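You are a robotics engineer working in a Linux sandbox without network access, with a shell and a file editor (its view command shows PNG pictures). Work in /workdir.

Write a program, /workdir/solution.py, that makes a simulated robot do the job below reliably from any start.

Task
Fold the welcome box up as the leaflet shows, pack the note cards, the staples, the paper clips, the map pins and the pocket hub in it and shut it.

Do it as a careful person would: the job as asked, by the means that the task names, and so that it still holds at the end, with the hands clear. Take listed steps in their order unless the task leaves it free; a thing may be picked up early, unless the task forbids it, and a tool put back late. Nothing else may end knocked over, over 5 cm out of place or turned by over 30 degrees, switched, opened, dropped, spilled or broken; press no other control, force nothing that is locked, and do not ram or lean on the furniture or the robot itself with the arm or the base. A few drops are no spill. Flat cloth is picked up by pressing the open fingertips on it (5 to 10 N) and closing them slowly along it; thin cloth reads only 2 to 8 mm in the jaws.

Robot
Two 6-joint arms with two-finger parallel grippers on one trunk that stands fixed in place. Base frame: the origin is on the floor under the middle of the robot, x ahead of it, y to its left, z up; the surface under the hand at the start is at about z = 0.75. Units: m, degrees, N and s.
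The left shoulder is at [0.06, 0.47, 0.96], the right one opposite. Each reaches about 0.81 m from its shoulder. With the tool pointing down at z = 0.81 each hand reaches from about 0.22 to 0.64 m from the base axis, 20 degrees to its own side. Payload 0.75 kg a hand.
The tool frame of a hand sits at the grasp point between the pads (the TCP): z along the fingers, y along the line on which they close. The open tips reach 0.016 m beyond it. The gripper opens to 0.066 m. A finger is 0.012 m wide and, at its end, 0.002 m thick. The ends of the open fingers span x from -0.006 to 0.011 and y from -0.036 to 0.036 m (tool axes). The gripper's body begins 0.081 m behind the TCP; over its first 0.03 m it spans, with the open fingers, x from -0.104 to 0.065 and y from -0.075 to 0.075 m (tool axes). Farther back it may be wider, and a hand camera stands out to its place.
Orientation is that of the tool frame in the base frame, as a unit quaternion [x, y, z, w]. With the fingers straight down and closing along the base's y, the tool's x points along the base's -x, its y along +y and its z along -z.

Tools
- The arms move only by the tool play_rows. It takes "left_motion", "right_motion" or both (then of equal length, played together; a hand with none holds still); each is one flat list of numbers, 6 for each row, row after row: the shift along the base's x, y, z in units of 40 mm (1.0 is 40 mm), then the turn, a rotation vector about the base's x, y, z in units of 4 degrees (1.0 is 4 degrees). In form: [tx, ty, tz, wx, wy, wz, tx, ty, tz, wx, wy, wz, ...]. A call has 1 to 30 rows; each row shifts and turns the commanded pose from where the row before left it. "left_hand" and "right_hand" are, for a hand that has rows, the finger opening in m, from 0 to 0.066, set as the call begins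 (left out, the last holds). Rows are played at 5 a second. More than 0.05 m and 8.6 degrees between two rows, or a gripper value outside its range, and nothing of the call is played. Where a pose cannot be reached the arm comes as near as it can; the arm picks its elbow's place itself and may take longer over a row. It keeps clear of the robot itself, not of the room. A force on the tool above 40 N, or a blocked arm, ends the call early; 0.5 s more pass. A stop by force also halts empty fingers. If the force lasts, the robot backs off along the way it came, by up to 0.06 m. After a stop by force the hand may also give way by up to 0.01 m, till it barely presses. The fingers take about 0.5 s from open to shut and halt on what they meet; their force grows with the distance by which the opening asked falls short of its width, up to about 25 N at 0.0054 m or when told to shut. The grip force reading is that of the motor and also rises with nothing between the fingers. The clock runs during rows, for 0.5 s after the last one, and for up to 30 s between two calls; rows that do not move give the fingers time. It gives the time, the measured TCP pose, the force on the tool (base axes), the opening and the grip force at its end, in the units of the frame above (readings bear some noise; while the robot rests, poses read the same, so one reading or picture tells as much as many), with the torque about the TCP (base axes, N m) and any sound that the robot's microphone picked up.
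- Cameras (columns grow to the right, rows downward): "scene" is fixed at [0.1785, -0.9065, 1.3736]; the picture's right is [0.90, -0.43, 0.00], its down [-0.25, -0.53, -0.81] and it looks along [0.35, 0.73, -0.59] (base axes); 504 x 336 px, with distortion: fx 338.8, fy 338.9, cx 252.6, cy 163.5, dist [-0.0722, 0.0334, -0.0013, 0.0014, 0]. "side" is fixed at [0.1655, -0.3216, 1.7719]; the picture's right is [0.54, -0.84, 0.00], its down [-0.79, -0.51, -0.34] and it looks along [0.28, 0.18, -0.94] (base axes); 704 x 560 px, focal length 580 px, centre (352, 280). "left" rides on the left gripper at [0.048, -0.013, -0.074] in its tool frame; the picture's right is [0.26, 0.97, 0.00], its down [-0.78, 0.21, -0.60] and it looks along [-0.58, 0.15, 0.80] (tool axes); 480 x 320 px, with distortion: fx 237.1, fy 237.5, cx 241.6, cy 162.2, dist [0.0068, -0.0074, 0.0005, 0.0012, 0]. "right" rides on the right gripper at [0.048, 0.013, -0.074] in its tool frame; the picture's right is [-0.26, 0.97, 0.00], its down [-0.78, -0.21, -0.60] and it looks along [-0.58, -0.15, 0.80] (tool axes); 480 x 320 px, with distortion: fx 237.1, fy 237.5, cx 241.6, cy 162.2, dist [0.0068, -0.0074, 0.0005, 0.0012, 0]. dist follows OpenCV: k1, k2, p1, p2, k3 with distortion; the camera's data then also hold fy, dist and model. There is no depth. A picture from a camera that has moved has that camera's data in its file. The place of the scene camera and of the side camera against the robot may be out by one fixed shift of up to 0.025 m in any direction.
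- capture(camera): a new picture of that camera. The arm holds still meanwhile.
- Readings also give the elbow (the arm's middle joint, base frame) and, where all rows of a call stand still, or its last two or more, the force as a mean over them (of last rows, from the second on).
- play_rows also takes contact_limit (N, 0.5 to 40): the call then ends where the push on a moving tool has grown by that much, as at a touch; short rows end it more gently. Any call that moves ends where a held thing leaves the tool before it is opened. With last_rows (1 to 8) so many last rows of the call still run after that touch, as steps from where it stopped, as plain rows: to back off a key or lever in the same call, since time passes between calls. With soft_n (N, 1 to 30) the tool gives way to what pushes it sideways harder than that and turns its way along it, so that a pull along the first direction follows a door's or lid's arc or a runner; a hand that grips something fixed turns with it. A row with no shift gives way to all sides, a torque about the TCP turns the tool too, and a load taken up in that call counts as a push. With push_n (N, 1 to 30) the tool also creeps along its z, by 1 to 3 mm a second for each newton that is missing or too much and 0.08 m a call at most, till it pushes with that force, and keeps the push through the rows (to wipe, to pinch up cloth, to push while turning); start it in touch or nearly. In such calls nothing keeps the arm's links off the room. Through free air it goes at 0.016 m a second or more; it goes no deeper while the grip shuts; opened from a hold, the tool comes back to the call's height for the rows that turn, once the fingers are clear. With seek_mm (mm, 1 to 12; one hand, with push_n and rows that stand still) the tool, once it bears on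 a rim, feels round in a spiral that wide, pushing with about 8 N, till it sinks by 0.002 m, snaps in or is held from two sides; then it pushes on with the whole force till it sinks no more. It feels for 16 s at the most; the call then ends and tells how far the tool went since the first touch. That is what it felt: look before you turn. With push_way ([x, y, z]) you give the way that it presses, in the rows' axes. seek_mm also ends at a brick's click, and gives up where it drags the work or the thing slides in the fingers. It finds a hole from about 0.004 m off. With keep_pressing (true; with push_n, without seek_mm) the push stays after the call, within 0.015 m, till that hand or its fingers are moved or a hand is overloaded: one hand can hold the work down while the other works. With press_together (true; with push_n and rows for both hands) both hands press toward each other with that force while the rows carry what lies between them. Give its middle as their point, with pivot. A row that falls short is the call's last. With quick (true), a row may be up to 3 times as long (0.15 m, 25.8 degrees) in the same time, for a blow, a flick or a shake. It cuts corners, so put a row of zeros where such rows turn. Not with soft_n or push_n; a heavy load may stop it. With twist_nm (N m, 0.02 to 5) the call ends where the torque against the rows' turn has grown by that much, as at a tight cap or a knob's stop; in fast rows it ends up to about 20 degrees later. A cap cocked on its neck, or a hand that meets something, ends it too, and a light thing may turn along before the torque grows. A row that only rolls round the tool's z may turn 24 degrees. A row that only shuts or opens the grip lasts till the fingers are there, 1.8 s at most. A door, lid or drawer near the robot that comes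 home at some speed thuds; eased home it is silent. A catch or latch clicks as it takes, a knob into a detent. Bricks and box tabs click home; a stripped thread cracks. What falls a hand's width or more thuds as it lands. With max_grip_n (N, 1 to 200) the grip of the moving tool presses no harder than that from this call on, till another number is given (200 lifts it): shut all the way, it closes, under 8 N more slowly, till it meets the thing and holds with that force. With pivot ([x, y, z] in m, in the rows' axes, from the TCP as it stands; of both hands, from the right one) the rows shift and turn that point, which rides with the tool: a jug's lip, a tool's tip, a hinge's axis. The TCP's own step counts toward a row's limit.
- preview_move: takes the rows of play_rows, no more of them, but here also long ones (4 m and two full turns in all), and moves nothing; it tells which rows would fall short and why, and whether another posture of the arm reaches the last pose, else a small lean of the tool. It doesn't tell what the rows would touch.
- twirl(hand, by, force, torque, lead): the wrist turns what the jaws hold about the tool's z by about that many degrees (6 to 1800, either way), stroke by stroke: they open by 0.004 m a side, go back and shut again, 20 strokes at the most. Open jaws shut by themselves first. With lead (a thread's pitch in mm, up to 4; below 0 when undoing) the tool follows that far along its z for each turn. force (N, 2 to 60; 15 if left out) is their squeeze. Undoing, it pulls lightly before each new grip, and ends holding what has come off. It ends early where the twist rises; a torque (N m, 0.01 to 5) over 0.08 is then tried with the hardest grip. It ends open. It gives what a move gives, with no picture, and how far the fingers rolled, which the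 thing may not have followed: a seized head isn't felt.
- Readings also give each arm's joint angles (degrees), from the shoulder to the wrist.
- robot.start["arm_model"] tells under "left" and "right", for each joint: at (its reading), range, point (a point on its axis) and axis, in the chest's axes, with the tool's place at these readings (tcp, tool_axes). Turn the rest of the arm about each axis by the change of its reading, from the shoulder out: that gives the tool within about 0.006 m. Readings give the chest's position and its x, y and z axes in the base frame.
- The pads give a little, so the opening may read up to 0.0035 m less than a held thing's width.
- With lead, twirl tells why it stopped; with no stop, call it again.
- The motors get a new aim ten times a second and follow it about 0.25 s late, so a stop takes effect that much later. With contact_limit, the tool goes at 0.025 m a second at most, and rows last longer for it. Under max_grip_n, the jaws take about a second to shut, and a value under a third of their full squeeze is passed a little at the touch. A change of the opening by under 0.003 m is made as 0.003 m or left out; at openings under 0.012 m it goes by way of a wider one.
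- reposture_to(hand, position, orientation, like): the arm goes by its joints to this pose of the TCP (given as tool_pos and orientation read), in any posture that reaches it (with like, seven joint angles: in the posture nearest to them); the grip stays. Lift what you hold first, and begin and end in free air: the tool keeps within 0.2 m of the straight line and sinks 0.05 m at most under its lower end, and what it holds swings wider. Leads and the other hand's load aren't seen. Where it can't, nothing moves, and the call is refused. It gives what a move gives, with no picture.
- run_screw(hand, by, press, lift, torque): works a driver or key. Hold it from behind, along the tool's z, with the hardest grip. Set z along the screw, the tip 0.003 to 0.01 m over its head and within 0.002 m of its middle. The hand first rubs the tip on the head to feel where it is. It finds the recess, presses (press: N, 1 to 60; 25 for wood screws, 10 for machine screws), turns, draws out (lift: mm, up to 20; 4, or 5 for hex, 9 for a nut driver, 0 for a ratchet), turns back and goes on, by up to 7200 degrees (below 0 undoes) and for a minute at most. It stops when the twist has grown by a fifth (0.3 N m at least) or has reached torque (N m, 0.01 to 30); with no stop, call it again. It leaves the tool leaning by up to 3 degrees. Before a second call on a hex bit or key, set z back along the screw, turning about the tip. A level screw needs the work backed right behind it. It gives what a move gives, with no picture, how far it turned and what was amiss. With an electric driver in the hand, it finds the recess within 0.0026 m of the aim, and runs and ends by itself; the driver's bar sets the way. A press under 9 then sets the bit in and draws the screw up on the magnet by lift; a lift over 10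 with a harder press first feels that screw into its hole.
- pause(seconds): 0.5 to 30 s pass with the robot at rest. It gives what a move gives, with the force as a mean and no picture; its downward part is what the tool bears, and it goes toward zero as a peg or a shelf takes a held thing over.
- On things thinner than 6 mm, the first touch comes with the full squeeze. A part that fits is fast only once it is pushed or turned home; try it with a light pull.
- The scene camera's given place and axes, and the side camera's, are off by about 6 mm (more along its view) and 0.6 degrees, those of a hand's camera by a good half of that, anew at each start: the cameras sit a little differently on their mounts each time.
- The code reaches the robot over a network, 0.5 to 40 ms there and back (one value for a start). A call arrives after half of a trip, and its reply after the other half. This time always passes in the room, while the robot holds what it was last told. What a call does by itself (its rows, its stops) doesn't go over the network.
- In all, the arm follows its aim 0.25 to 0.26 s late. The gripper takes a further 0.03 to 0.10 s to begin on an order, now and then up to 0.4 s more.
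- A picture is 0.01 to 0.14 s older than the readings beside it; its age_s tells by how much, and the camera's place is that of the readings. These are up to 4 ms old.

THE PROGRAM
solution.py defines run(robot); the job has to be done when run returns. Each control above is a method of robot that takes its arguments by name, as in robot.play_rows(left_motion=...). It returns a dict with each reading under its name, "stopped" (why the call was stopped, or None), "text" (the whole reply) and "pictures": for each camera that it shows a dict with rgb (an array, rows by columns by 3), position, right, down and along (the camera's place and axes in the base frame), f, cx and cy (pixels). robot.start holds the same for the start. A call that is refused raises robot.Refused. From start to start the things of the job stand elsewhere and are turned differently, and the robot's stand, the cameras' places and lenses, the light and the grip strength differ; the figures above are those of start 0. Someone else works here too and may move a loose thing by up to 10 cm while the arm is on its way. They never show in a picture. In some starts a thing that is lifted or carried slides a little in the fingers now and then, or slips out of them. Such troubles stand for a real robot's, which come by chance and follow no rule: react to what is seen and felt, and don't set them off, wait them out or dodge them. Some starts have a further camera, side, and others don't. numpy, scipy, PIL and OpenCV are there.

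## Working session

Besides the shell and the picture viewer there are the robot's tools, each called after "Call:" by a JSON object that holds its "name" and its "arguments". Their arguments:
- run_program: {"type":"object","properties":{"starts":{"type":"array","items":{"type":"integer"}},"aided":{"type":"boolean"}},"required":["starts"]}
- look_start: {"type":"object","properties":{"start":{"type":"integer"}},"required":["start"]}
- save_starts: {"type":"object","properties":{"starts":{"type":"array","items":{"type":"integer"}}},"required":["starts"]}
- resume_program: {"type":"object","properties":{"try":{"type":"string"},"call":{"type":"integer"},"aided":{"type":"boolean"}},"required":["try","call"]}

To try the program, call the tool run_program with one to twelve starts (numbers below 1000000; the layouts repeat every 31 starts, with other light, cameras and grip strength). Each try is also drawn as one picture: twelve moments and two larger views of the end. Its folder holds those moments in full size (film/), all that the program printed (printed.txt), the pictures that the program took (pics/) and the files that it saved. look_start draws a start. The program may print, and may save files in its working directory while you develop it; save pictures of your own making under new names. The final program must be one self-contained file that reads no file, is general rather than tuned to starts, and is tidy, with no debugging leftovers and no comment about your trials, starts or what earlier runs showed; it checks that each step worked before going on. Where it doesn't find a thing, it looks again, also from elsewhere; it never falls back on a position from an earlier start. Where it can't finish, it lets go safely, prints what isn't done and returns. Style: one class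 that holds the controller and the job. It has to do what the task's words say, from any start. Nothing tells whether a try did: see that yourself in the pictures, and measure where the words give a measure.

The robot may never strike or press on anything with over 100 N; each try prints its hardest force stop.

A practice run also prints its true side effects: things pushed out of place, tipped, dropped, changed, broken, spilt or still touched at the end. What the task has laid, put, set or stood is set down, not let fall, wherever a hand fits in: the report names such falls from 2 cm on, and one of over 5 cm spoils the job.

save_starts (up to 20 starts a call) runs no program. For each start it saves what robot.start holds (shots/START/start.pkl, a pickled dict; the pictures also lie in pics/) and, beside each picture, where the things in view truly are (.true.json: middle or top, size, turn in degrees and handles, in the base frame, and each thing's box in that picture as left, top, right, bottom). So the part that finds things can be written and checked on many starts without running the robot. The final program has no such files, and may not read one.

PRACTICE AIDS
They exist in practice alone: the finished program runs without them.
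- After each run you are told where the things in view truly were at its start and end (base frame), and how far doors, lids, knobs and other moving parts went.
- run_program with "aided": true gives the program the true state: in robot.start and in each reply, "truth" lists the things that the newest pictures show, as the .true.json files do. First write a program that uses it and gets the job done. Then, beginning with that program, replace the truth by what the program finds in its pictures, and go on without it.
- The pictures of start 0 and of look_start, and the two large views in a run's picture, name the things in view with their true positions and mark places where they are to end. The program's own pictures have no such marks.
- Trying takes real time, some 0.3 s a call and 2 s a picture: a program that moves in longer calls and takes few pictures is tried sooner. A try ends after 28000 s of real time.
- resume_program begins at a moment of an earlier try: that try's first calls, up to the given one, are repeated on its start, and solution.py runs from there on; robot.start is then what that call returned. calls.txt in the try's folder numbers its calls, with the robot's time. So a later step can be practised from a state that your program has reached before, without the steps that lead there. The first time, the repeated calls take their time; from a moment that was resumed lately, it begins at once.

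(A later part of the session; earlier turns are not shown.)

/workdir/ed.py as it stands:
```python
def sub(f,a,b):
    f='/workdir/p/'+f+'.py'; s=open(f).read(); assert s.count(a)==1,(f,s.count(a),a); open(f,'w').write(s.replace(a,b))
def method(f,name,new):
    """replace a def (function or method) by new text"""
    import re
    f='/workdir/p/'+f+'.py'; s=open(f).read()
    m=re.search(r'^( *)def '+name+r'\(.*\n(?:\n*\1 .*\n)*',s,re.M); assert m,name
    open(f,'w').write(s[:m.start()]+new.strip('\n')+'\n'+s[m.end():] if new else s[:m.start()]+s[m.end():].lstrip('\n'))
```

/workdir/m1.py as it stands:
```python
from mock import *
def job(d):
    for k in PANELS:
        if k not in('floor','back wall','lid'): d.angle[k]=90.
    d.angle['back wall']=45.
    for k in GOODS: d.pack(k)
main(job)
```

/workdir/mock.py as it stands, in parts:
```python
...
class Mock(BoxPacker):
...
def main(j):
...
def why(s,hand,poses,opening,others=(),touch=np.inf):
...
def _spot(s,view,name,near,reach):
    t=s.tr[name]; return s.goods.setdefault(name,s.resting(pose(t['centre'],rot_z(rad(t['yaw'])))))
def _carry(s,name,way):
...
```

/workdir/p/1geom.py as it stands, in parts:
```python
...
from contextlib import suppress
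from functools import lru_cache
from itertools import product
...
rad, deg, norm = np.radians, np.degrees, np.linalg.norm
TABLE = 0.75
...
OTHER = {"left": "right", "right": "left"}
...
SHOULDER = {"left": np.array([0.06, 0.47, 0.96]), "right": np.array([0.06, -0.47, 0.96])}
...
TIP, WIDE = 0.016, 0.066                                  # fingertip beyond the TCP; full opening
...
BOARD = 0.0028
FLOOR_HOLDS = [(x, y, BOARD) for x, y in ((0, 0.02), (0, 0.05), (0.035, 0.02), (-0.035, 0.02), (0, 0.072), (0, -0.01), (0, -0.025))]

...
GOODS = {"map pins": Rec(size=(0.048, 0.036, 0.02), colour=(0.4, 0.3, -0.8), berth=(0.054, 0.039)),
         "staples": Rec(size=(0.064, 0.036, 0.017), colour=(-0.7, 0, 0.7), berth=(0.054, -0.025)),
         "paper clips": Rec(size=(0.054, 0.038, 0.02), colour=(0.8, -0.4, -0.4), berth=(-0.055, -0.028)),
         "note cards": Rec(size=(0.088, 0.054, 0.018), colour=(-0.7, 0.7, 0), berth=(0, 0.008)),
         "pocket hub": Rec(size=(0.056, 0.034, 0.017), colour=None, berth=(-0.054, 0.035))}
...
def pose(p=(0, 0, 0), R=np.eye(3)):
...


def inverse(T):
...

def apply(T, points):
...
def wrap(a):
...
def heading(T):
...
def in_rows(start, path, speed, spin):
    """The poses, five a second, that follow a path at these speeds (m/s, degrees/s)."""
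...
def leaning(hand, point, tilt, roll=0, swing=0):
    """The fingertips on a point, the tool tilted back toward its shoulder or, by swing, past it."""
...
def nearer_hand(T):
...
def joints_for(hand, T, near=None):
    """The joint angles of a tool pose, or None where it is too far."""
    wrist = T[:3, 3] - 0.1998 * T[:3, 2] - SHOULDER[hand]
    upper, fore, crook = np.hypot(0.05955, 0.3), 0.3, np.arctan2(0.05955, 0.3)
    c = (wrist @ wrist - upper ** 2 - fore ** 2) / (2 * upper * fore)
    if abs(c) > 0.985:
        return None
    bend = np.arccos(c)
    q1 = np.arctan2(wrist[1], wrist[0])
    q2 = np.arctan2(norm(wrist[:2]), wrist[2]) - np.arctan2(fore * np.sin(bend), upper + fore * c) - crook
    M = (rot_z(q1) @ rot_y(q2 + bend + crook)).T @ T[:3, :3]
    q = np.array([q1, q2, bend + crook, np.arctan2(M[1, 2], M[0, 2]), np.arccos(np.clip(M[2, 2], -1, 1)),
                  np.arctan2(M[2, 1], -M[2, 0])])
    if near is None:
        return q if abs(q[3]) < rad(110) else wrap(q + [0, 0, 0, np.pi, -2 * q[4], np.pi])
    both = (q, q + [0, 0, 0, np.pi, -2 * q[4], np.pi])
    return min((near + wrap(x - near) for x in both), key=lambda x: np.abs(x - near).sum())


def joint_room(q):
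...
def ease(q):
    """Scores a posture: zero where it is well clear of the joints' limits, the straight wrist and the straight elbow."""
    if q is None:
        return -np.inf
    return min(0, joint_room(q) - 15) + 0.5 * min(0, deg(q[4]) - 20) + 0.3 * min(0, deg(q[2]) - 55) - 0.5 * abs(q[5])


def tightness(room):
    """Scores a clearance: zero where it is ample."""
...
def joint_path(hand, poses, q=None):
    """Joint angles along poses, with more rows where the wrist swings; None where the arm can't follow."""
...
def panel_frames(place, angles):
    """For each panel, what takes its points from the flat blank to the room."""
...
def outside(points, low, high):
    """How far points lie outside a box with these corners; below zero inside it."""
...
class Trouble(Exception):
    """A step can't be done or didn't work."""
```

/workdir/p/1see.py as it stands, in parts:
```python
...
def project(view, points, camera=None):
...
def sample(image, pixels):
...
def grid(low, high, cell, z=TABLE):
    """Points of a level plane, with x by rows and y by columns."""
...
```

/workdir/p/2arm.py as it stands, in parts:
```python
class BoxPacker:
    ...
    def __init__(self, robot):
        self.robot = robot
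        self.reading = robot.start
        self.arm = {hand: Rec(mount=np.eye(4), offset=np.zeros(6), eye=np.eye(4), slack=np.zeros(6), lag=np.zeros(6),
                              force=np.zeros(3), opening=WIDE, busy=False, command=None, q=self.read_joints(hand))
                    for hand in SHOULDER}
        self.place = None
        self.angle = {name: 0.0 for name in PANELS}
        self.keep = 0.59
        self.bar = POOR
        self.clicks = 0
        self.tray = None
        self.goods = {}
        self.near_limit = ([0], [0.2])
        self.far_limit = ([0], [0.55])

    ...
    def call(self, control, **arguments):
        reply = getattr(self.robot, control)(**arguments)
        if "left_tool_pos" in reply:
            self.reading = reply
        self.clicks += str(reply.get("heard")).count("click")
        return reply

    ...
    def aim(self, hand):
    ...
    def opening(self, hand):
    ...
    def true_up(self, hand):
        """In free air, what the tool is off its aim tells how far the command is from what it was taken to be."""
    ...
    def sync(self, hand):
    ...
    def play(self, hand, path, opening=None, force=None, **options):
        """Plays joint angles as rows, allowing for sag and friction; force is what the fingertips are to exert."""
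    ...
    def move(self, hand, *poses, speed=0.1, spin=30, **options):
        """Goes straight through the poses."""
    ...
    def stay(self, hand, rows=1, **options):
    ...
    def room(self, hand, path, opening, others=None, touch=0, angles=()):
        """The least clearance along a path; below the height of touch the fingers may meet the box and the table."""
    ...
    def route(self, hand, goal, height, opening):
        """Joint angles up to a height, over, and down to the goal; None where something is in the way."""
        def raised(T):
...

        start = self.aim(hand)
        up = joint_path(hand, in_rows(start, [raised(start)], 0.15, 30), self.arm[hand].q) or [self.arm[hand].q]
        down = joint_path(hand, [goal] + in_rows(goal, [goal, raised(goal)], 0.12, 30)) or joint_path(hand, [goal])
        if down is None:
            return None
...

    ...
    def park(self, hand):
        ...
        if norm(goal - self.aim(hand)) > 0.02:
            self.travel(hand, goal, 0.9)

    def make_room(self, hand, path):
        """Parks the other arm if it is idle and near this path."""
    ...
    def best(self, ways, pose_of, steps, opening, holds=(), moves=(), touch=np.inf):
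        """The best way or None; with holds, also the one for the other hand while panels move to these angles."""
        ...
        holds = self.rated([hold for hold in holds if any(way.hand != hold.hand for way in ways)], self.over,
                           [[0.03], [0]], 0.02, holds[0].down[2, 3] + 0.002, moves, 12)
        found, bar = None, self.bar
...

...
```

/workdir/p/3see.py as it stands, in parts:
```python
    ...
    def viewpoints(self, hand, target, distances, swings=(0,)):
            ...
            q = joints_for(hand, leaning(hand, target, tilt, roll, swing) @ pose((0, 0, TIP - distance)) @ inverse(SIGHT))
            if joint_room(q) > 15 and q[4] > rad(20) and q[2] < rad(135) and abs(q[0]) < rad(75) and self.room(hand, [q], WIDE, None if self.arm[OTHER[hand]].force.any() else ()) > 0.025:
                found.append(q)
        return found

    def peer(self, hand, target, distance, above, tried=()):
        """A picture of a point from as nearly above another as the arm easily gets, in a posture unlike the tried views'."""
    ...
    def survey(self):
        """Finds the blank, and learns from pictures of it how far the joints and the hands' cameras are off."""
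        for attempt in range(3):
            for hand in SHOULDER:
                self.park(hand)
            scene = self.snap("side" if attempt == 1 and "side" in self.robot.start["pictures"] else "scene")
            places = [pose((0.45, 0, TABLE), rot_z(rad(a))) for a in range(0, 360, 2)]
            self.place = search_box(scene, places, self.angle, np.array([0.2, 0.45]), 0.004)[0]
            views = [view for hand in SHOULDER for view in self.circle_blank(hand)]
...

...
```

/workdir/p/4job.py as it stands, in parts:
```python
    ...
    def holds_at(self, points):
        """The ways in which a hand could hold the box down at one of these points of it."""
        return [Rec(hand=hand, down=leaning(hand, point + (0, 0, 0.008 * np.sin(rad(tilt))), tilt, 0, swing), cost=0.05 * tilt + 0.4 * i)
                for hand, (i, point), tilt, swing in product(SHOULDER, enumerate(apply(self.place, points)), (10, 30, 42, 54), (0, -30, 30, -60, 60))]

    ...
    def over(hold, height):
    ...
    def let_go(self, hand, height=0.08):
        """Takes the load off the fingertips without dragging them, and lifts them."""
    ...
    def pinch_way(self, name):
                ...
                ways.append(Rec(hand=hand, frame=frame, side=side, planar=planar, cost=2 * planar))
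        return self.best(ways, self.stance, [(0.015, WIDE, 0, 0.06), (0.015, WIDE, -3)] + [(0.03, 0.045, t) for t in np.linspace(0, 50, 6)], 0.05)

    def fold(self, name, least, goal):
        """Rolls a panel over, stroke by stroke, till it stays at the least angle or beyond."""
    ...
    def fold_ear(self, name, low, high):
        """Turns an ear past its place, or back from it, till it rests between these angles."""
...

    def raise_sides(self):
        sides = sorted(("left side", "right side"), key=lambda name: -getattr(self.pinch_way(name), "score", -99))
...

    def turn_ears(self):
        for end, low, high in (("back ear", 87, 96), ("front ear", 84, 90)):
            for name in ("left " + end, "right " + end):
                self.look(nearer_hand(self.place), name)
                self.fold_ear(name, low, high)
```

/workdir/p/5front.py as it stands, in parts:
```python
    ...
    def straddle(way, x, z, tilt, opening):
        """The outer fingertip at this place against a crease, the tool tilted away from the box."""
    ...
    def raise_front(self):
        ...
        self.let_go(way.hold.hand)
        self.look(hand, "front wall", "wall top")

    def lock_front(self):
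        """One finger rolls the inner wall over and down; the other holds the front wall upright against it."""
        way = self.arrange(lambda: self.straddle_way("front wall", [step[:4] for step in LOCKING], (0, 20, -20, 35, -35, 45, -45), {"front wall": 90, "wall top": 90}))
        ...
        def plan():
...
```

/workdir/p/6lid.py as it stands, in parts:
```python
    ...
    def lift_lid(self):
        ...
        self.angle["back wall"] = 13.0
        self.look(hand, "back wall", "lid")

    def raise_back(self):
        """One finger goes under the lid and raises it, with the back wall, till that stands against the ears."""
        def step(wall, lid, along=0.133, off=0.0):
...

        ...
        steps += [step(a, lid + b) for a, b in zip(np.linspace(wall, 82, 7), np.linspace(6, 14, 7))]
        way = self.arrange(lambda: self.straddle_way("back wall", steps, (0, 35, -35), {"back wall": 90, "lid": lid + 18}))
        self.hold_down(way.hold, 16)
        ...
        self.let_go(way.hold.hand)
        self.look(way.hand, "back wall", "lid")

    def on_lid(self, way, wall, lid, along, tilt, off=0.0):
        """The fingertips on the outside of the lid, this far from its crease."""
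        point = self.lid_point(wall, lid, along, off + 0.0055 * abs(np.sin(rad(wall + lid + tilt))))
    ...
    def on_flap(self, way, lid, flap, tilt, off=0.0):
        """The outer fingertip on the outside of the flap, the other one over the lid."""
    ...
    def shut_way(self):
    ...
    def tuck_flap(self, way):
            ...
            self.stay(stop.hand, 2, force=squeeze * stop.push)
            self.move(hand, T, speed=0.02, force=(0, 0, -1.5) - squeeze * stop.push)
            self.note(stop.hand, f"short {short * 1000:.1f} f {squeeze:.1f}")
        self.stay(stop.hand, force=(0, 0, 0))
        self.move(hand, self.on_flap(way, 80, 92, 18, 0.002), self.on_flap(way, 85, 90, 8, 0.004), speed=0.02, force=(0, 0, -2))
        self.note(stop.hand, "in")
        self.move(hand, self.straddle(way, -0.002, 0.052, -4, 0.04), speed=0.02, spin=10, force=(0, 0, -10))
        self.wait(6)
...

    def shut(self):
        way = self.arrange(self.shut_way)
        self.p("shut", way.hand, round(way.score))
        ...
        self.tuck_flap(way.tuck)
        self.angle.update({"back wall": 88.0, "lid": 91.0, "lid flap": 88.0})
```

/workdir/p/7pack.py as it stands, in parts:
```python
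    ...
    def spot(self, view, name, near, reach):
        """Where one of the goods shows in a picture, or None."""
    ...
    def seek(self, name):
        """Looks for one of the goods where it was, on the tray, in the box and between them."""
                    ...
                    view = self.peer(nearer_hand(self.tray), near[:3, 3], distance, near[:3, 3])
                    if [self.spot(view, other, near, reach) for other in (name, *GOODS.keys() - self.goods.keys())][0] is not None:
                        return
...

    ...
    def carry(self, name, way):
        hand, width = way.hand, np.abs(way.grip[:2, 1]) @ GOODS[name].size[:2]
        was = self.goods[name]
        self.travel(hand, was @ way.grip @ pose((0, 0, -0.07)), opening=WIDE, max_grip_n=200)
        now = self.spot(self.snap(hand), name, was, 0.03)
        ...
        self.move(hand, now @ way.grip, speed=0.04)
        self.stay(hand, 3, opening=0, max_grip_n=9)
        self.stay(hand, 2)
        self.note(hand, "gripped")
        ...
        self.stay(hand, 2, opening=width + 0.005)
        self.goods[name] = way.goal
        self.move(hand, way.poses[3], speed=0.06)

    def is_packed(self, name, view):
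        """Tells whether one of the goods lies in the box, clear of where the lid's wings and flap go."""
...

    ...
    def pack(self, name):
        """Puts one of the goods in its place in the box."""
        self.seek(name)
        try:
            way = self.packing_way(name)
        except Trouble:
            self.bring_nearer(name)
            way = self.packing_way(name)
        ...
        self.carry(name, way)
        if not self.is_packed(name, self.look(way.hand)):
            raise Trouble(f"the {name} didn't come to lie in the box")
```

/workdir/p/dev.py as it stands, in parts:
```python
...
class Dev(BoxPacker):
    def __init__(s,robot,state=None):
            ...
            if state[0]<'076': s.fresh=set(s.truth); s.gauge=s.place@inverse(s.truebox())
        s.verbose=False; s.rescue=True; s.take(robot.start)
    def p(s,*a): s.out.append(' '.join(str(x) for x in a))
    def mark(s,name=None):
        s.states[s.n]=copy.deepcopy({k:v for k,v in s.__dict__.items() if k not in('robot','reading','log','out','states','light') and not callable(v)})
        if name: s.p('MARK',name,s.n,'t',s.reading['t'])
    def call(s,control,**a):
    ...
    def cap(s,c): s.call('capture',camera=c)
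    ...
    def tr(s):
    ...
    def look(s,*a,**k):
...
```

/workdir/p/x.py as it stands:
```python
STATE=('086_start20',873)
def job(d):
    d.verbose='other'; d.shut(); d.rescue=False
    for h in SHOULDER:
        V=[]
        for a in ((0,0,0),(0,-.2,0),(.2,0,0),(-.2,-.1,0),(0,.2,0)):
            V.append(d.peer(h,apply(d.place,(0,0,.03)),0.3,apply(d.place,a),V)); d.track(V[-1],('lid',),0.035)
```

```bash
cd /workdir && python3 - <<'E'
from ed import *
sub('6lid',"force=(0, 0, -1.5) - squeeze * stop.push)","force=(0, 0, -1) - squeeze * stop.push)")
sub('6lid',"self.on_flap(way, 80, 92, 18, 0.002), self.on_flap(way, 85, 90, 8, 0.004), speed=0.02, force=(0, 0, -2))","self.on_flap(way, 79, 92, 18, 0.002), self.on_flap(way, 82, 90, 10, 0.004), speed=0.02, force=(0, 0, -2))")
sub('6lid',"self.straddle(way, -0.002, 0.052, -4, 0.04), speed=0.02, spin=10, force=(0, 0, -10))","self.straddle(way, -0.003, 0.05, 1, 0.04), speed=0.02, spin=10, force=(0, 0, -7))")
sub('6lid',"""    def shut(self):
""",'''    def measure_lid(self):
        """The angle of the lid at which its print, seen by both hands, lies in one place."""
        def likeness(angle):
            points = apply(panel_frames(self.place, self.angle | {"lid": angle})["lid"], grid((-0.085, 0.145), (0.085, 0.27), 0.002, 0))
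            prints = np.array([sample(cv2.blur(view.rgb[..., 0], (5, 5)) + view.hidden, project(view, points)).ravel() for view in views])
            both = np.isfinite(prints).all(0)
            return np.corrcoef(prints[:, both])[0, 1] if both.mean() > 0.25 else 0

        views = [self.peer(hand, apply(self.place, (0, 0, 0.05)), 0.3, SHOULDER[hand]) for hand in SHOULDER]
        angle = max(range(40, 104), key=likeness)
        self.p("lid", angle, round(likeness(angle), 2), norm(views[0].pose[:3, 3] - views[1].pose[:3, 3]).round(2))
        return angle if likeness(angle) > 0.6 else 40

    def shut(self):
''')
sub('6lid','''"lid": 91.0, "lid flap": 88.0})
''','''"lid": 91.0})
        if self.measure_lid() < 84:
            self.angle.update({"back wall": 55.0, "lid": 50.0})
            raise Trouble("the lid sprang open again")
''')
sub('6lid','''        self.look(hand, "back wall", "lid")
''','''        self.look(hand, "back wall", "lid")
        if self.angle["back wall"] + self.angle["lid"] < 6:
            raise Trouble("the lid sank back onto the table")
''')
sub('6lid','''        self.look(way.hand, "back wall", "lid")
''','''        self.look(way.hand, "back wall", "lid")
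        if self.angle["back wall"] < 25:
            raise Trouble("the back wall didn't stay up")
''')
sub('5front','''        self.look(hand, "front wall", "wall top")
''','''        self.look(hand, "front wall", "wall top")
        if self.angle["front wall"] < 30:
            raise Trouble("the front wall didn't stay up")
''')
sub('2arm','''        reply = getattr(self.robot, control)(**arguments)
''','''        try:
            reply = getattr(self.robot, control)(**arguments)
        except self.robot.Refused as refusal:
            raise Trouble(f"{control} was refused: {refusal}") from refusal
''')
method('4job','raise_sides','''
    def fold_pair(self, panel, least, goal):
        for name in sorted(("left " + panel, "right " + panel), key=lambda name: -getattr(self.pinch_way(name), "score", -99)):
            self.persist(lambda: self.fold(name, least, goal), name)
''')
method('4job','turn_ears','''
    def turn_ears(self):
        for end, low, high in (("back ear", 87, 96), ("front ear", 84, 90)):
            for name in ("left " + end, "right " + end):
                self.look(nearer_hand(self.place), name)
                self.persist(lambda: self.fold_ear(name, low, high), name)
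''')
sub('3see','''        for attempt in range(3):
            for hand in SHOULDER:
''','''        for hand in SHOULDER:
            self.sync(hand)
        for attempt in range(3):
            for hand in SHOULDER:
''')
sub('7pack','''        self.goods[name] = way.goal
''','''        self.goods[name] = way.goal
        self.set_down.add(name)
''')
sub('7pack','''        self.stay(hand, 3, opening=0, max_grip_n=9)
''','''        self.set_down.discard(name)
        self.stay(hand, 3, opening=0, max_grip_n=9)
''')
sub('7pack','''        was = self.goods[name]
''','''        was = self.goods.pop(name)
''')
method('7pack','is_packed','''
    def is_packed(self, name):
        """Tells whether one of the goods was set down in the box, clear of where the lid's wings and flap go."""
        corners = np.array(list(product((-0.5, 0.5), (-0.5, 0.5), [0]))) * GOODS[name].size
        corners = apply(inverse(self.place) @ self.goods[name], corners)
        return name in self.set_down and outside(corners, (-0.089, -0.067, -1), (0.089, 0.08, 1)).max() < 0
''')
sub('7pack','''        self.seek(name)
        try:
''','''        self.seek(name)
        if self.is_packed(name):
            return
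        try:
''')
sub('7pack','if not self.is_packed(name, self.look(way.hand)):','if self.spot(self.look(way.hand), name, self.place, 0.09) is None or not self.is_packed(name):')
sub('7pack','(name, *GOODS.keys() - self.goods.keys())','(name, *GOODS.keys() - self.goods.keys() - {name})')
open('/workdir/p/8run.py','w').write('''
    # ------------------------------------------------------------------ the job

    def back_off(self):
        """Takes the load off both hands, opens them a little and draws them out of the work."""
        for hand in sorted(SHOULDER, key=lambda hand: -self.arm[hand].force[2]):
            if self.arm[hand].command is not None and self.aim(hand)[2, 3] < TABLE + 0.16:
                with suppress(Trouble):
                    self.stay(hand, 3, opening=self.opening(hand) + 0.012, max_grip_n=200, force=(0, 0, 0))
                with suppress(Trouble):
                    self.move(hand, self.aim(hand) @ pose((0, 0, -0.05)), speed=0.05)
                with suppress(Trouble):
                    self.let_go(hand, 0.04)

    def persist(self, step, *names):
        """Does a step; after trouble it backs off, looks at the box and the named panels, and tries again."""
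        for attempt in range(4):
            try:
                if attempt:
                    self.look(nearer_hand(self.place), *names)
                return step()
            except Trouble as trouble:
                self.p("TROUBLE", trouble)
                self.back_off()
                if attempt == 3:
                    raise

    def build_front(self):
        self.persist(self.raise_front, "front wall", "wall top")
        self.persist(self.lock_front, "front wall", "wall top", "inner wall")
        self.persist(self.seat_front)

    def build_back(self):
        self.fold_pair("lid wing", 88, 94)
        self.persist(lambda: self.fold("lid flap", 50, 58), "lid flap")
        self.persist(self.lift_lid, "back wall", "lid")
        self.persist(self.raise_back, "back wall", "lid")

    def work(self):
        steps = {"finding the blank": self.survey, "raising the sides": lambda: self.fold_pair("side", 86.5, 94),
                 "turning the ears in": self.turn_ears, "locking the front wall": self.build_front,
                 "raising the back wall": self.build_back}
        steps |= {f"packing the {name}": partial(self.persist, partial(self.pack, name)) for name in GOODS}
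        steps["shutting the lid"] = partial(self.persist, self.shut, "back wall", "lid", "lid flap")
        try:
            for what in list(steps):
                steps[what]()
                self.mark(what)
                del steps[what]
        except Trouble as trouble:
            print(f"Not done: {', '.join(steps)}; {trouble}.")
            self.p("NOT DONE", trouble)
            self.back_off()
        for hand in SHOULDER:
            with suppress(Trouble):
                self.park(hand)
''')
sub('1geom','import lru_cache','import lru_cache, partial')
sub('dev',"s.rescue=True","s.rescue=False")
sub('dev',"    def p(s,*a): s.out.append(' '.join(str(x) for x in a))","""    def p(s,*a):
        if a[0] in('TROUBLE','NOT DONE'): a=(s.n,*a,'/'.join(f.name for f in traceback.extract_tb(a[1].__traceback__)[1:] if f.name[0]!='<'))
        s.out.append(' '.join(str(x) for x in a)); open('live.txt','a').write(s.out[-1]+'\\n')""")
open('/workdir/p/x.py','w').write('''STATE=None
def job(d):
    d.work(); d.cap('scene'); d.last={}; d.p('END',d.tr(),'clicks',d.clicks)
''')
open('/workdir/m1.py','w').write('''from mock import *
Mock.survey=lambda s:None
Mock.measure_lid=lambda s:90
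def p(s,*a):
    if a[0]=='TROUBLE': raise Trouble(str(a[1])).with_traceback(a[1].__traceback__)
    if a[0]=='NOT DONE': s.out.append('FAIL '+str(a[1]))
Mock.p=p
Mock.mark=lambda s,w:s.out.append('|'+w.split()[2][:2].upper())
main(lambda d:d.work())
''')
E
./mk; time OMP_NUM_THREADS=1 timeout 570 python3 m1.py 0 1 2 3 4 5
```

```text
multiprocessing.pool.RemoteTraceback: 
"""
Traceback (most recent call last):
  File "/workdir/mock.py", line 42, in dry
    try: job(m)
         ~~~^^^
  File "/workdir/m1.py", line 9, in <lambda>
    main(lambda d:d.work())
                  ~~~~~~^^
  File "<string>", line 1078, in work
  File "<string>", line 1052, in persist
  File "<string>", line 1021, in pack
  File "<string>", line 997, in is_packed
AttributeError: 'Mock' object has no attribute 'set_down'
"""

The above exception was the direct cause of the following exception:

Traceback (most recent call last):
  File "/workdir/m1.py", line 9, in <module>
    main(lambda d:d.work())
    ~~~~^^^^^^^^^^^^^^^^^^^
  File "/workdir/mock.py", line 49, in main
    for r in Pool(2).imap(dry,[int(a) for a in sys.argv[1:]] or range(31)): print(r,flush=True)
             ~~~~~~~~~~~~^^^^^^^^^^^^^^^^^^^^^^^^^^^^^^^^^^^^^^^^^^^^^^^^^
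AttributeError: 'Mock' object has no attribute 'set_down'

real	0m19.397s
user	0m38.007s
sys	0m0.122s
```

```bash
cd /workdir && python3 - <<'E'
from ed import *
sub('2arm','''        self.goods = {}
''','''        self.goods = {}
        self.set_down = set()
''')
E
./mk; time OMP_NUM_THREADS=1 timeout 575 python3 m1.py 0 1 2 3 4 5 6 7 8 9 10 11 12 13 14 15
```

```text
0:(35,-19,152) |BL r3 >(39,-19,144) r2 |SI r3 r4 >(36,-19,152) r3 >(39,-16,184) r8 |EA r7 l2 >(36,-10,176) l6 r0 |FR r6 >(39,-13,184) r3 >(36,-7,184) r5 r24 |BA l2 pins29/0 |MA l2 ples10/0 |ST l6 lips18/0 |PA l4 ards29/0 |NO >(33,-7,192) l6  hub29/0 |PO r13 FAIL the left arm finds no way T1186 cpu23
1:(38,-20,158) |BL r3 >(41,-23,166) r3 |SI r3 r4 >(38,-23,158) r3 >(40,-23,182) r8 |EA r3 l3 >(37,-14,158) l6 r0 |FR r4 >(41,-14,182) r3 >(37,-11,174) r8 r20 |BA l16 pins38/7 |MA l10 ples18/9 |ST >(32,-11,174) l12 lips18/9 |PA l6 ards29/0 |NO >(32,-8,190) l7  hub29/0 |PO r13 FAIL the left arm finds no way T1228 cpu26
2:(46,-25,168) |BL r3 r5 |SI r3 r4 >(42,-28,176) r3 >(42,-22,184) r8 |EA r3 l4 >(39,-13,160) l6 r0 |FR r4 >(43,-10,184) r3 r2 r17 r24 |BA l15 pins38/0 |MA l13 ples18/0 |ST >(34,-13,192) l18 lips18/9 |PA >(33,-10,176) l5 ards29/0 |NO l21  hub38/7 |PO r9 |LI T1254 cpu40
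3:(40,-19,154) |BL r2 r3 |SI r3 r8 >(37,-19,146) r3 >(37,-13,146) l6 |EA >(38,-19,170) r4 l3 >(38,-13,162) l6 r0 |FR r4 >(38,-16,186) r3 >(35,-7,186) r4 >(32,-7,178) r20 |BA l8 pins38/0 |MA l5 ples18/0 |ST l2 lips18/0 |PA l3 ards18/0 |NO l9  hub38/0 |PO r9 |LI T1282 cpu26
4:(36,-10,137) |BL r2 r10 |SI r3 >(40,-10,145) r3 >(37,-16,137) r5 >(36,-13,153) l3 |EA >(37,-19,177) r4 l2 >(39,-13,161) l6 r0 |FR r4 >(39,-16,185) r3 >(36,-7,185) r4 r24 |BA l1 pins29/0 |MA l2 ples10/0 |ST l4 lips18/0 |PA l4 ards29/0 |NO >(33,-7,193) l3  hub29/0 |PO >(31,-7,177) r8 |LI T1326 cpu38
5:(36,-21,160) |BL r3 >(39,-24,152) r3 |SI r3 r10 r3 >(37,-21,176) r8 |EA r4 l2 >(37,-12,160) l6 r0 |FR r4 >(39,-12,184) r3 >(33,-9,184) r4 r27 |BA l7 pins29/0 |MA l2 ples10/0 |ST l6 lips18/9 |PA l5 ards18/9 |NO >(31,-6,176) l8  hub29/0 |PO r9 |LI T1223 cpu34
6:(34,-10,184) |BL r4 >(40,-13,160) r2 |SI r3 >(41,-13,168) r3 >(35,-19,168) r5 >(35,-13,168) l5 |EA >(37,-16,184) r4 l2 >(35,-13,168) l7 r0 |FR r5 >(38,-10,184) r3 >(37,-7,176) r6 r20 |BA l5 pins29/0 |MA l3 ples10/0 |ST l9 lips18/9 |PA l4 ards29/0 |NO >(35,-4,184) l6  hub29/0 |PO r9 |LI T1315 cpu19
7:(45,-20,160) |BL r3 r4 |SI r3 r4 >(39,-23,152) r4 >(36,-14,144) l8 |EA >(35,-14,184) r4 l2 >(33,-11,176) l6 r0 |FR r7 >(33,-14,200) r2 r3 >(33,-8,200) r3 >(36,-5,176) r20 |BA l3 pins18/0 |MA l2 ples0/0 |ST l6 lips18/9 |PA l4 ards18/0 |NO l10  hub29/9 |PO r9 |LI T1254 cpu25
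8:(52,-32,163) |BL r8 >(49,-29,155) r6 |SI >(52,-26,171) r6 r7 >(39,-35,179) r7 >(48,-41,11) r11 |EA r2 FAIL there is no place where the hands get at the box T469 cpu102
9:(34,-22,194) |BL r6 >(40,-28,178) r3 |SI r3 r4 r3 >(40,-22,186) r9 |EA r3 l2 >(38,-13,162) l6 r0 |FR r4 >(40,-13,186) r3 >(35,-7,186) r4 r25 |BA l2 pins38/0 |MA l1 ples10/0 |ST l3 lips18/0 |PA l4 ards29/0 |NO l9  hub38/0 |PO r12 |LI T1228 cpu22
10:(38,-21,179) |BL r4 >(41,-18,171) r3 |SI r3 >(38,-21,163) r6 >(35,-12,155) l3 |EA >(36,-18,179) r4 l2 >(33,-12,171) l6 r0 |FR r6 >(36,-12,195) r3 >(35,-9,187) r6 >(38,-9,179) r22 |BA l7 pins38/0 |MA l2 ples18/0 |ST >(36,-6,187) l3 lips18/0 |PA l3 ards29/0 |NO >(33,-6,195) l4  hub29/0 |PO >(35,-6,179) r9 |LI T1359 cpu27
11:(48,-32,31) |BL r3 >(48,-38,55) r4 |SI r8 >(48,-32,31) r3 >(45,-32,23) r3 |EA r2 >(41,-20,31) r7 r1 |FR l6 >(36,-35,343) r6 >(33,-35,351) r4 FAIL there is no place where the hands get at the box T910 cpu50
12:(45,-13,150) |BL r8 >(42,-13,142) r2 |SI r3 >(38,-19,134) r6 >(36,-13,142) l5 |EA >(38,-19,166) r7 l1 >(38,-13,158) l6 r0 |FR r4 >(41,-13,182) r3 >(35,-7,182) r3 r23 |BA l2 pins29/0 |MA l2 ples10/0 |ST l2 lips18/9 |PA l4 ards29/0 |NO l6  hub29/9 |PO r9 |LI T1261 cpu28
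13:(41,-25,183) |BL r3 r4 |SI r3 r6 r12 |EA r3 >(38,-25,191) l6 >(35,-13,167) l6 r0 |FR r5 >(39,-13,191) r3 r2 >(38,-7,199) r6 >(38,-10,175) r20 |BA l3 pins38/0 |MA l1 ples18/0 |ST >(36,-7,183) l5 lips18/9 |PA l5 ards29/0 |NO l9  hub38/7 |PO r9 |LI T1278 cpu25
14:(39,-19,155) |BL r2 r3 |SI r3 r9 >(36,-19,147) r3 >(36,-13,147) l6 |EA >(37,-19,171) r4 l3 >(37,-13,163) l6 r0 |FR r5 >(37,-16,187) r3 >(36,-7,187) r4 >(40,-4,179) r20 |BA l2 pins29/0 |MA l2 ples10/0 |ST l6 lips18/9 |PA l5 ards29/0 |NO >(39,-1,171) l6  hub29/9 |PO r8 |LI T1290 cpu29
15:(35,-9,181) |BL r8 >(41,-15,165) r2 |SI r3 >(36,-18,149) r5 >(36,-12,149) l3 |EA >(38,-18,181) r3 l2 >(35,-12,173) l6 r0 |FR r6 >(39,-12,181) r3 >(35,-6,181) r3 r20 |BA l3 pins18/0 |MA l2 ples0/0 |ST l3 lips18/0 |PA l3 ards18/0 |NO l10  hub29/9 |PO r9 |LI T1255 cpu19
real	4m29.081s
user	8m51.674s
sys	0m0.474s
```

```bash
cd /workdir && cat > m1.py <<'E'
from mock import *
import copy
Mock.survey=lambda s:None
Mock.measure_lid=lambda s:[s.peer(h,apply(s.place,(0,0,0.05)),0.3,SHOULDER[h]) for h in SHOULDER] and 90
def p(s,*a):
    if a[0]=='TROUBLE': s.out.append('/'.join(f.name for f in traceback.extract_tb(a[1].__traceback__)[1:])); save(s,'F'); raise a[1]
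    if a[0]=='NOT DONE': s.out.append('FAIL '+str(a[1])[:25])
def save(s,k): pickle.dump({a:v for a,v in s.__dict__.items() if a not in('robot','reading') and not callable(v)},open(f'v/st{s.out[0].split(":")[0]}{k}.pkl','wb'))
def load(n,k):
    m=Mock(n); m.__dict__.update(pickle.load(open(f'v/st{n}{k}.pkl','rb'))); m.out=m.out[:1]; return m
def mark(s,w): k=w.split()[2][:3].upper(); s.out.append('|'+k[0]); save(s,k)
Mock.p=p; Mock.mark=mark
if __name__=='__main__': main(lambda d:d.work())
E
OMP_NUM_THREADS=1 python3 m1.py 8 0 11 | cut -c1-600; cat > m4.py <<'E'
from m1 import *
m=load(0,'BAC'); m.angle['back wall']=90; m.angle['lid']=18
for h in m.holds_at(FLOOR_HOLDS[-2:]):
    if h.hand=='left' and ease(joints_for('left',h.down))>-15: print(round(h.cost,1),end=' '); why(m,'left',[m.over(h,.03),h.down],0.02,touch=h.down[2,3]+.002)
E
python3 m4.py
```

```text
Not done: shutting the lid; the left arm finds no way.
Not done: raising the back wall, packing the map pins, packing the staples, packing the paper clips, packing the note cards, packing the pocket hub, shutting the lid; there is no place where the hands get at the box.
8:(52,-32,163) |B r8 >(49,-29,155) r6 |S >(52,-26,171) r6 r7 >(39,-35,179) r7 >(48,-41,11) r11 |E r2 raise_front/arrange/arrange FAIL there is no place where t T469 cpu98
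0:(35,-19,152) |B r3 >(39,-19,144) r2 |S r3 r4 >(36,-19,152) r3 >(39,-16,184) r8 |E r7 l2 >(36,-10,176) l6 r0 |F r6 >(39,-13,184) r3 >(36,-7,184) r5 r24 |B l2 pins29/0 |M l2 ples10/0 |S l6 lips18/0 |P l4 ards29/0 |N >(33,-7,192) l6  hub29/0 |P r13 shut/sweep_lid/travel FAIL the left arm finds no way T1186 cpu20
11:(48,-32,31) |B r3 >(48,-38,55) r4 |S r8 >(48,-32,31) r3 >(45,-32,23) r3 |E r2 >(41,-20,31) r7 r1 |F l6 >(36,-35,343) r6 >(33,-35,351) r4 lift_lid/arrange/arrange FAIL there is no place where t T910 cpu51
0.5 {'lid': -6, 'lid flap': -6} jr 11 q5 61.0 q3 49.0 swing 7.0
0.5 {'lid': -2, 'lid flap': -6} jr 9 q5 64.0 q3 46.0 swing 7.0
0.5 {'lid': -4, 'lid flap': -5, 'right lid wing': 7, 'left lid wing': -6} jr 9 q5 64.0 q3 46.0 swing 7.0
1.5 {'front wall': -2, 'wall top': -3, 'inner wall': -2, 'lid': -6, 'lid flap': -2, 'right front ear': 8} jr 23 q5 24.0 q3 79.0 swing 7.0
1.5 {'front wall': 2, 'wall top': -3, 'inner wall': -2, 'lid': -5, 'lid flap': 1, 'right front ear': 7, 'left front ear': 7} jr 20 q5 36.0 q3 73.0 swing 11.0
1.5 {'front wall': 1, 'wall top': -3, 'inner wall': -2, 'lid': -6, 'lid flap': -4, 'right side': 3, 'right front ear': 5, 'right lid wing': 7} jr 20 q5 36.0 q3 73.0 swing 11.0
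1.5 {'front wall': -2, 'wall top': -3, 'inner wall': -1, 'lid': -6, 'lid flap': -2, 'left front ear': 2, 'left lid wing': 7} jr 11 q5 60.0 q3 54.0 swing 8.0
1.5 {'lid': -6, 'lid flap': -5, 'right side': 2, 'right lid wing': -3} jr 11 q5 60.0 q3 54.0 swing 8.0
2.1 nopath [[-60, 41, 91, 0, 6, 0], [-60, 45, 90, 0, 3, 0], [-60, 45, 90, 0, 3, 0]]
2.1 {'tray': 5, 'front wall': -6, 'wall top': 3, 'inner wall': -5, 'lid flap': 4, 'right front ear': 6, 'left front ear': -1} jr 22 q5 28.0 q3 83.0 swing 17.0
2.1 {'front wall': -4, 'wall top': 0, 'inner wall': -2, 'lid': 8, 'lid flap': 1, 'right side': -4, 'right front ear': 1, 'right lid wing': -5} jr 22 q5 28.0 q3 83.0 swing 17.0
2.1 {'tray': 5, 'front wall': -2, 'wall top': 1, 'inner wall': -4, 'lid flap': 2, 'left side': 3, 'left front ear': 2} jr 11 q5 58.0 q3 59.0 swing 10.0
2.1 {'front wall': 4, 'wall top': 4, 'inner wall': 7, 'lid': -6, 'lid flap': -1, 'right side': -1, 'right front ear': 6, 'right lid wing': 2} jr 11 q5 58.0 q3 59.0 swing 10.0
2.7 {'tray': -12, 'front wall': -6, 'wall top': -1, 'inner wall': -2, 'right front ear': 6, 'left front ear': -6} jr 21 q5 32.0 q3 89.0 swing 16.0
2.7 {'stand': 3, 'floor': 6, 'front wall': -6, 'wall top': -3, 'inner wall': -5, 'lid flap': 4, 'right side': -4, 'right front ear': -6, 'right lid wing': -1} jr 21 q5 32.0 q3 89.0 swing 16.0
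2.7 {'tray': -8, 'floor': 8, 'front wall': -6, 'wall top': -5, 'inner wall': -6, 'lid flap': 7, 'left side': 0, 'left front ear': -3} jr 8 q5 61.0 q3 62.0 swing 10.0
2.7 {'stand': -8, 'front wall': 1, 'wall top': 6, 'inner wall': 4, 'lid': -6, 'lid flap': 1, 'right side': 2, 'right front ear': 3, 'right lid wing': -6} jr 8 q5 61.0 q3 62.0 swing 10.0
0.9 {'front wall': 6, 'wall top': 0, 'inner wall': -1, 'lid': -4, 'lid flap': -4} jr 15 q5 58.0 q3 56.0 swing 7.0
0.9 {'lid': -6, 'lid flap': -2} jr 13 q5 61.0 q3 54.0 swing 7.0
0.9 {'front wall': 4, 'wall top': -2, 'inner wall': -3, 'lid': -5, 'lid flap': -4, 'right lid wing': 7, 'left lid wing': -6} jr 13 q5 61.0 q3 54.0 swing 7.0
0.9 {'front wall': 4, 'wall top': -1, 'inner wall': -3, 'lid': -5, 'lid flap': -4} jr 9 q5 69.0 q3 45.0 swing 7.0
0.9 {'inner wall': 7, 'lid': -4, 'lid flap': -2, 'left lid wing': -6} jr 9 q5 69.0 q3 45.0 swing 7.0
1.9 {'front wall': -6, 'wall top': -2, 'inner wall': -5, 'lid': 2, 'lid flap': 4, 'right front ear': 3} jr 25 q5 21.0 q3 84.0 swing 7.0
1.9 {'front wall': -2, 'wall top': -2, 'inner wall': -5, 'lid': 6, 'lid flap': 5, 'right front ear': 7, 'left front ear': -2} jr 22 q5 34.0 q3 78.0 swing 12.0
1.9 {'front wall': -4, 'wall top': -3, 'inner wall': -2, 'lid flap': 0, 'right side': 2, 'right front ear': 2} jr 22 q5 34.0 q3 78.0 swing 12.0
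1.9 {'front wall': -6, 'wall top': -1, 'inner wall': -3, 'lid': 2, 'lid flap': 4} jr 14 q5 57.0 q3 61.0 swing 9.0
1.9 {'wall top': 4, 'inner wall': 3, 'lid': -4, 'lid flap': -1, 'right side': 2, 'right lid wing': -3} jr 14 q5 57.0 q3 61.0 swing 9.0
2.5 nopath [[-60, 39, 95, 0, 4, 0], [-60, 43, 94, 0, 1, 0], [-60, 43, 94, 0, 1, 0]]
2.5 {'tray': 5, 'front wall': -4, 'wall top': 3, 'inner wall': -6, 'lid flap': 8, 'right front ear': 6, 'left front ear': 2} jr 24 q5 27.0 q3 87.0 swing 18.0
2.5 {'front wall': -6, 'wall top': 0, 'inner wall': -5, 'lid flap': 4, 'right side': -3, 'right front ear': -3, 'right lid wing': 4} jr 24 q5 27.0 q3 87.0 swing 18.0
2.5 {'tray': 5, 'front wall': -1, 'wall top': -3, 'inner wall': -5, 'lid flap': 5, 'left side': 3, 'left front ear': 0} jr 14 q5 56.0 q3 65.0 swing 10.0
2.5 {'front wall': 3, 'wall top': 1, 'inner wall': 1, 'lid': 0, 'lid flap': 2, 'right side': 0, 'right front ear': 3, 'right lid wing': 2} jr 14 q5 56.0 q3 65.0 swing 10.0
3.1 {'tray': -18, 'front wall': -6, 'wall top': -6, 'inner wall': -4, 'right front ear': 5, 'left front ear': -3} jr 22 q5 32.0 q3 93.0 swing 17.0
3.1 {'stand': 1, 'floor': 7, 'front wall': -5, 'wall top': -3, 'inner wall': -6, 'right side': -4, 'right front ear': -6} jr 22 q5 32.0 q3 93.0 swing 17.0
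3.1 {'tray': -18, 'front wall': -5, 'wall top': -6, 'inner wall': -6, 'left side': 0, 'left front ear': -6} jr 11 q5 60.0 q3 67.0 swing 10.0
3.1 {'stand': -9, 'front wall': -4, 'wall top': 3, 'inner wall': -2, 'lid': 6, 'lid flap': 4, 'right side': 2, 'right front ear': -6, 'right lid wing': -6} jr 11 q5 60.0 q3 67.0 swing 10.0
```

```bash
cd /workdir && cat > m4.py <<'E'
from m1 import *
m=load(0,'BAC'); print(m.place[:2,3],deg(heading(m.place)))
for bw,l in ((90,18),(86,16)):
  R=[]
  for x,y,t,s,op in product((-.03,0,.03),np.arange(-.025,.06,.01),range(38,55,4),(-30,-15,0,15,30),(0.02,)):
    down=leaning('left',apply(m.place,(x,y,BOARD))+(0,0,.008*np.sin(rad(t))),t,0,s); q=joints_for('left',down)
    if q is not None:
        r=m.room('left',[q],op,(),down[2,3]+.002,{'back wall':bw,'lid':l}); R.append((round(max(-99,ease(q)+tightness(r)),1),round(r*1000),x,round(y,3),t,s))
  print(*[tuple(map(float,r)) for r in sorted(R)[::-1][:6]],sep='\n'); print()
m=load(0,'F'); w=m.shut_way(); print(deg(m.arm['left'].q),deg(m.arm['right'].q),m.aim('left')[:3,3],m.aim('right')[:3,3],deg(w.hold.path[0]))
E
python3 m4.py
```

```text
[ 0.3616 -0.0698] -176.02341477709817
(-11.6, 0.0, -0.03, 0.005, 38.0, -30.0)
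(-12.1, -1.0, 0.0, 0.005, 38.0, -30.0)
(-12.3, -1.0, -0.03, 0.015, 42.0, -30.0)
(-12.7, -1.0, 0.03, 0.005, 38.0, -30.0)
(-12.8, -1.0, 0.03, 0.005, 42.0, -30.0)
(-12.8, -1.0, 0.0, 0.005, 42.0, -30.0)

(-1.3, 5.0, -0.03, 0.015, 38.0, -30.0)
(-2.2, 4.0, -0.03, 0.005, 38.0, -30.0)
(-4.1, 3.0, 0.0, 0.015, 38.0, -30.0)
(-4.1, 3.0, 0.0, 0.005, 38.0, -30.0)
(-4.6, 3.0, -0.03, 0.015, 38.0, 30.0)
(-6.7, 2.0, 0.03, 0.005, 38.0, -30.0)

[-68.1267  30.5684  66.8633  10.0139  74.2947  21.1935] [  9.8748 -20.604  127.9105  -0.      62.6935   0.    ] [ 0.2887 -0.0098  0.9544] [ 0.3273 -0.4235  0.9758] [ -53.899    26.7353  114.4986 -101.811    17.1731  -60.0833]
```

```bash
cd /workdir && python3 - <<'E'
from ed import *
sub('4job','(10, 30, 42, 54), (0, -30, 30, -60, 60))]','(10, 28, 38, 46, 54), (0, -30, 30, -60, 60))]')
sub('1geom','((0, 0.02), (0, 0.05), (0.035, 0.02), (-0.035, 0.02), (0, 0.072), (0, -0.01), (0, -0.025))','((0, 0.02), (0, 0.05), (0.035, 0.012), (-0.035, 0.012), (0, 0.072), (0, 0.005))')
sub('6lid','{"back wall": 90, "lid": lid + 18}','{"back wall": 87, "lid": lid + 16}')
sub('2arm','''        down = joint_path(hand, [goal] + in_rows(goal, [goal, raised(goal)], 0.12, 30)) or joint_path(hand, [goal])
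''','''        approaches = (joint_path(hand, in_rows(goal, [goal, T], 0.12, 30)) for T in (raised(goal), goal @ pose((0, 0, -0.06)), goal))
        down = next(filter(None, approaches), None)
''')
method('2arm','travel','''
    def travel(self, hand, goal, height=0.84, detour=True, **options):
        """Goes over everything to a pose; where there is no such way, by way of the resting place."""
        opening = options.get("opening", self.arm[hand].opening)
        if joints_for(hand, goal) is None:
            raise Trouble(f"the {hand} arm doesn't reach that far")
        self.make_room(hand, np.linspace(self.arm[hand].q, joints_for(hand, goal), 6).tolist())
        route = next(filter(None, (self.route(hand, goal, height + more, opening) for more in (0, 0.04, 0.08, 0.14, 0.2))), None)
        if not route and not detour:
            raise Trouble(f"the {hand} arm finds no way")
        if not route:
            self.park(hand)
            return self.travel(hand, goal, height, False, **options)
        up, over, down = route
        self.play(hand, up + over[1:-1] + down[:1], **options)
        self.true_up(hand)
        if np.abs(down[-1] - down[0]).max() > 1e-3:
            self.play(hand, down)
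            self.true_up(hand)
''')
sub('2arm','self.travel(hand, goal, 0.9)','self.travel(hand, goal, 0.9, False)')
E
(OMP_NUM_THREADS=1 timeout 575 python3 m1.py 0 1 16 17 18 19 20 21 22 23 24 25 26 27 28 29 30 | grep -v '^Not' > v/mock.txt); python3 - <<'E'
import re
for l in open('/workdir/v/mock.txt'):
    print(l.strip() if 'FAIL' in l else ' '.join([l.split()[0],f"shifts {l.count('>')}",*[f"{seg[0]}>{w}" for seg in l.split('|')[1:] for w in re.findall(r' ([lr]\d\d)',seg)],*l.split()[-2:]]))
E
```

```text
0:(35,-19,152) shifts 8 F>r23 N>l10 T1274 cpu23
1:(38,-20,158) |B r3 >(41,-23,166) r3 |S r3 >(38,-23,158) r3 >(40,-23,182) r8 |E r3 l3 >(37,-14,158) l6 r0 |F r4 >(41,-14,182) r3 >(37,-11,174) r3 >(40,-11,158) r27 |B >(32,-11,174) l12 pins29/9 |M l3 ples18/9 |S >(32,-8,190) l3 lips18/0 |P l2 ards18/0 |N l7  hub29/0 |P r13 shut/sweep_lid/travel/travel FAIL the left arm finds no way T1231 cpu23
16:(39,-14,178) shifts 8 F>r22 T1316 cpu24
17:(42,-27,352) shifts 11 F>l28 S>l16 N>l12 T1307 cpu50
18:(34,-16,182) shifts 10 F>r23 T1316 cpu25
19:(39,-21,187) |B r4 r8 |S r3 >(36,-21,179) r3 >(36,-18,195) r5 |E r3 l5 >(35,-12,171) l6 r0 |F r6 >(38,-9,187) r3 r6 r28 |B l7 pins38/0 |M l4 ples18/9 |S lips7/38 >(35,-9,195) l3 lips18/0 pack/_carry/carry FAIL the paper clips moved T1130 cpu28
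20:(48,-19,179) |B >(47,-19,179) r10 <lambda>/fold/stroke/move FAIL the right arm can't follo T102 cpu0
21:(47,-24,194) shifts 8 S>r10 F>r23 T1300 cpu39
22:(48,-19,180) shifts 11 F>r31 B>l11 S>l22 N>r25 P>r12 T1353 cpu42
23:(48,-18,155) shifts 7 F>r23 S>l13 P>l13 N>l10 T1268 cpu29
24:(37,-8,187) shifts 9 S>r12 F>r21 T1326 cpu24
25:(40,-27,195) shifts 7 S>r18 F>r26 P>r16 N>l13 T1316 cpu30
26:(42,-14,164) shifts 6 E>r11 F>r21 P>r12 T1262 cpu26
27:(40,-24,192) shifts 8 S>r10 F>r25 N>l13 T1319 cpu24
28:(37,-16,183) shifts 9 S>r10 F>r20 N>l11 T1309 cpu20
29:(41,-18,160) shifts 6 F>r10 F>r24 N>l13 T1259 cpu22
30:(33,-7,180) shifts 8 F>r22 P>r12 T1315 cpu25
```

```bash
cd /workdir && sed -i 's/    t=s.tr\[name\]; return s.goods.setdefault(name,s.resting/    t=s.tr[name]; return s.goods.setdefault(name,near if reach==0.03 else s.resting/' mock.py && cat > m4.py <<'E'
from m1 import *
m=load(0,'BAC'); m.angle['back wall']=13.
def arr(plan):
    w=plan(); print(w.score,w.lean,w.stays,w.cost,w.hold.score); why(m,w.hand,w.poses,WIDE,w.hold.cloud); print(deg(w.path[::4]).round()); raise SystemError
m.arrange=arr
with suppress(SystemError): m.raise_back()
m=load(1,'F'); w=m.shut_way(); g=pose(-0.02*w.hold.push)@w.hold.down; print(m.place[:2,3],deg(heading(m.place)),deg(w.hold.path[0]),deg(joints_for('left',g)))
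m=load(20,'F'); print(deg(m.arm['right'].q),m.angle['left side'],m.angle['right side']); w=m.pinch_way('right side'); print(deg(w.path[-4:]).round())
E
python3 m4.py
```

```text
-22.56409425224645 0 0 0.0 -22.56409425224645
{'other': 7} jr 31 q5 70.0 q3 92.0 swing 130.0
[[ -8.  39.  92.  44.  83. -48.]
 [  2.  29. 101.  50.  78. -42.]
 [ 19.  17. 102.  55.  74. -24.]]
[ 0.3212 -0.079 ] -169.95905639313295 [-54.8685  27.3181 113.3321 -98.8817  17.6672 -62.3669] [-53.5289  29.9683 117.4964  63.9968 -20.4988 136.8748]
[ 31.1455  54.5481  66.3173  19.0809  91.9396 -62.5499] 0.0 58.0
[[ 32.  50.  73.  19.  87. -62.]
 [ 31.  54.  67.  20.  94. -62.]
 [ 30.  58.  62.  22. 100. -62.]
 [ 30.  62.  56.  24. 107. -62.]]
```

```bash
cd /workdir && python3 - <<'E'
from ed import *
sub('1geom','''        return q if abs(q[3]) < rad(110) else wrap(q + [0, 0, 0, np.pi, -2 * q[4], np.pi])
''','''        return q
''')
sub('1geom','''    return min(0, joint_room(q) - 15) + 0.5 * min(0, deg(q[4]) - 20) + 0.3 * min(0, deg(q[2]) - 55) - 0.5 * abs(q[5])
''','''    elbow, roll, wrist = deg(q[2:5])
    return (min(0, joint_room(q) - 15) + 0.3 * min(0, elbow - 55) + min(0, 95 - abs(roll))
            + 0.5 * min(0, wrist - 20) + 3 * min(0, wrist - 13) - 0.5 * abs(q[5]))
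''')
sub('2arm','[[0.03], [0]], 0.02, holds[0]','[[0.006], [0]], 0.02, holds[0]')
sub('3see','''            if joint_room(q) > 15 and q[4] > rad(20) and q[2] < rad(135) and abs(q[0]) < rad(75) and self.room(hand, [q], WIDE, None if self.arm[OTHER[hand]].force.any() else ()) > 0.025:
''','''            easy = joint_room(q) > 15 and q[4] > rad(20) and (abs(q[:4]) < rad([75, 90, 135, 110])).all()
            if easy and self.room(hand, [q], WIDE, ()) > 0.025:
''')
sub('4job','''        return self.best(ways, self.stance, [(0.015, WIDE, 0, 0.06), (0.015, WIDE, -3)] + [(0.03, 0.045, t) for t in np.linspace(0, 50, 6)], 0.05)
''','''        steps = [(0.015, WIDE, 0, 0.06), (0.015, WIDE, -3), (0.019, 0.055, 25), (0.019, 0.055, 50), (0.036, 0.025, 50), (0.052, 0.025, 42)]
        return self.best(ways, self.stance, steps, 0.05)
''')
E
cat > mm <<'E'
#!/usr/bin/env python3
import re
for l in open('/workdir/v/mock.txt'):
    if l[0]!='N': print(l.strip() if 'FAIL' in l else ' '.join([l.split(':')[0],f"sh{l.count('>')}",*[f"{seg[0]}>{w}" for seg in l.split('|')[1:] for w in re.findall(r' ([lr]\d\d)',seg) if int(w[1:])>12],l.split()[-1]]),end=' ; ' if 'FAIL' not in l else '\n')
E
chmod +x mm; ./mk; (OMP_NUM_THREADS=1 timeout 200 python3 m1.py 0 1 19 20 22 2 > v/mock.txt); ./mm
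```

```text
0 sh10 F>r13 cpu16 ; 1 sh10 F>r16 cpu17 ; 19 sh9 F>r13 P>l13 cpu20 ; 20 sh10 N>l15 cpu14 ; 22 sh10 S>l22 N>r25 cpu25 ; 2 sh7 F>r13 N>l21 cpu21 ; 
```

```bash
cd /workdir; (OMP_NUM_THREADS=1 nohup python3 m1.py > v/mock.txt 2>&1 &)
```

```text
(no output)
```

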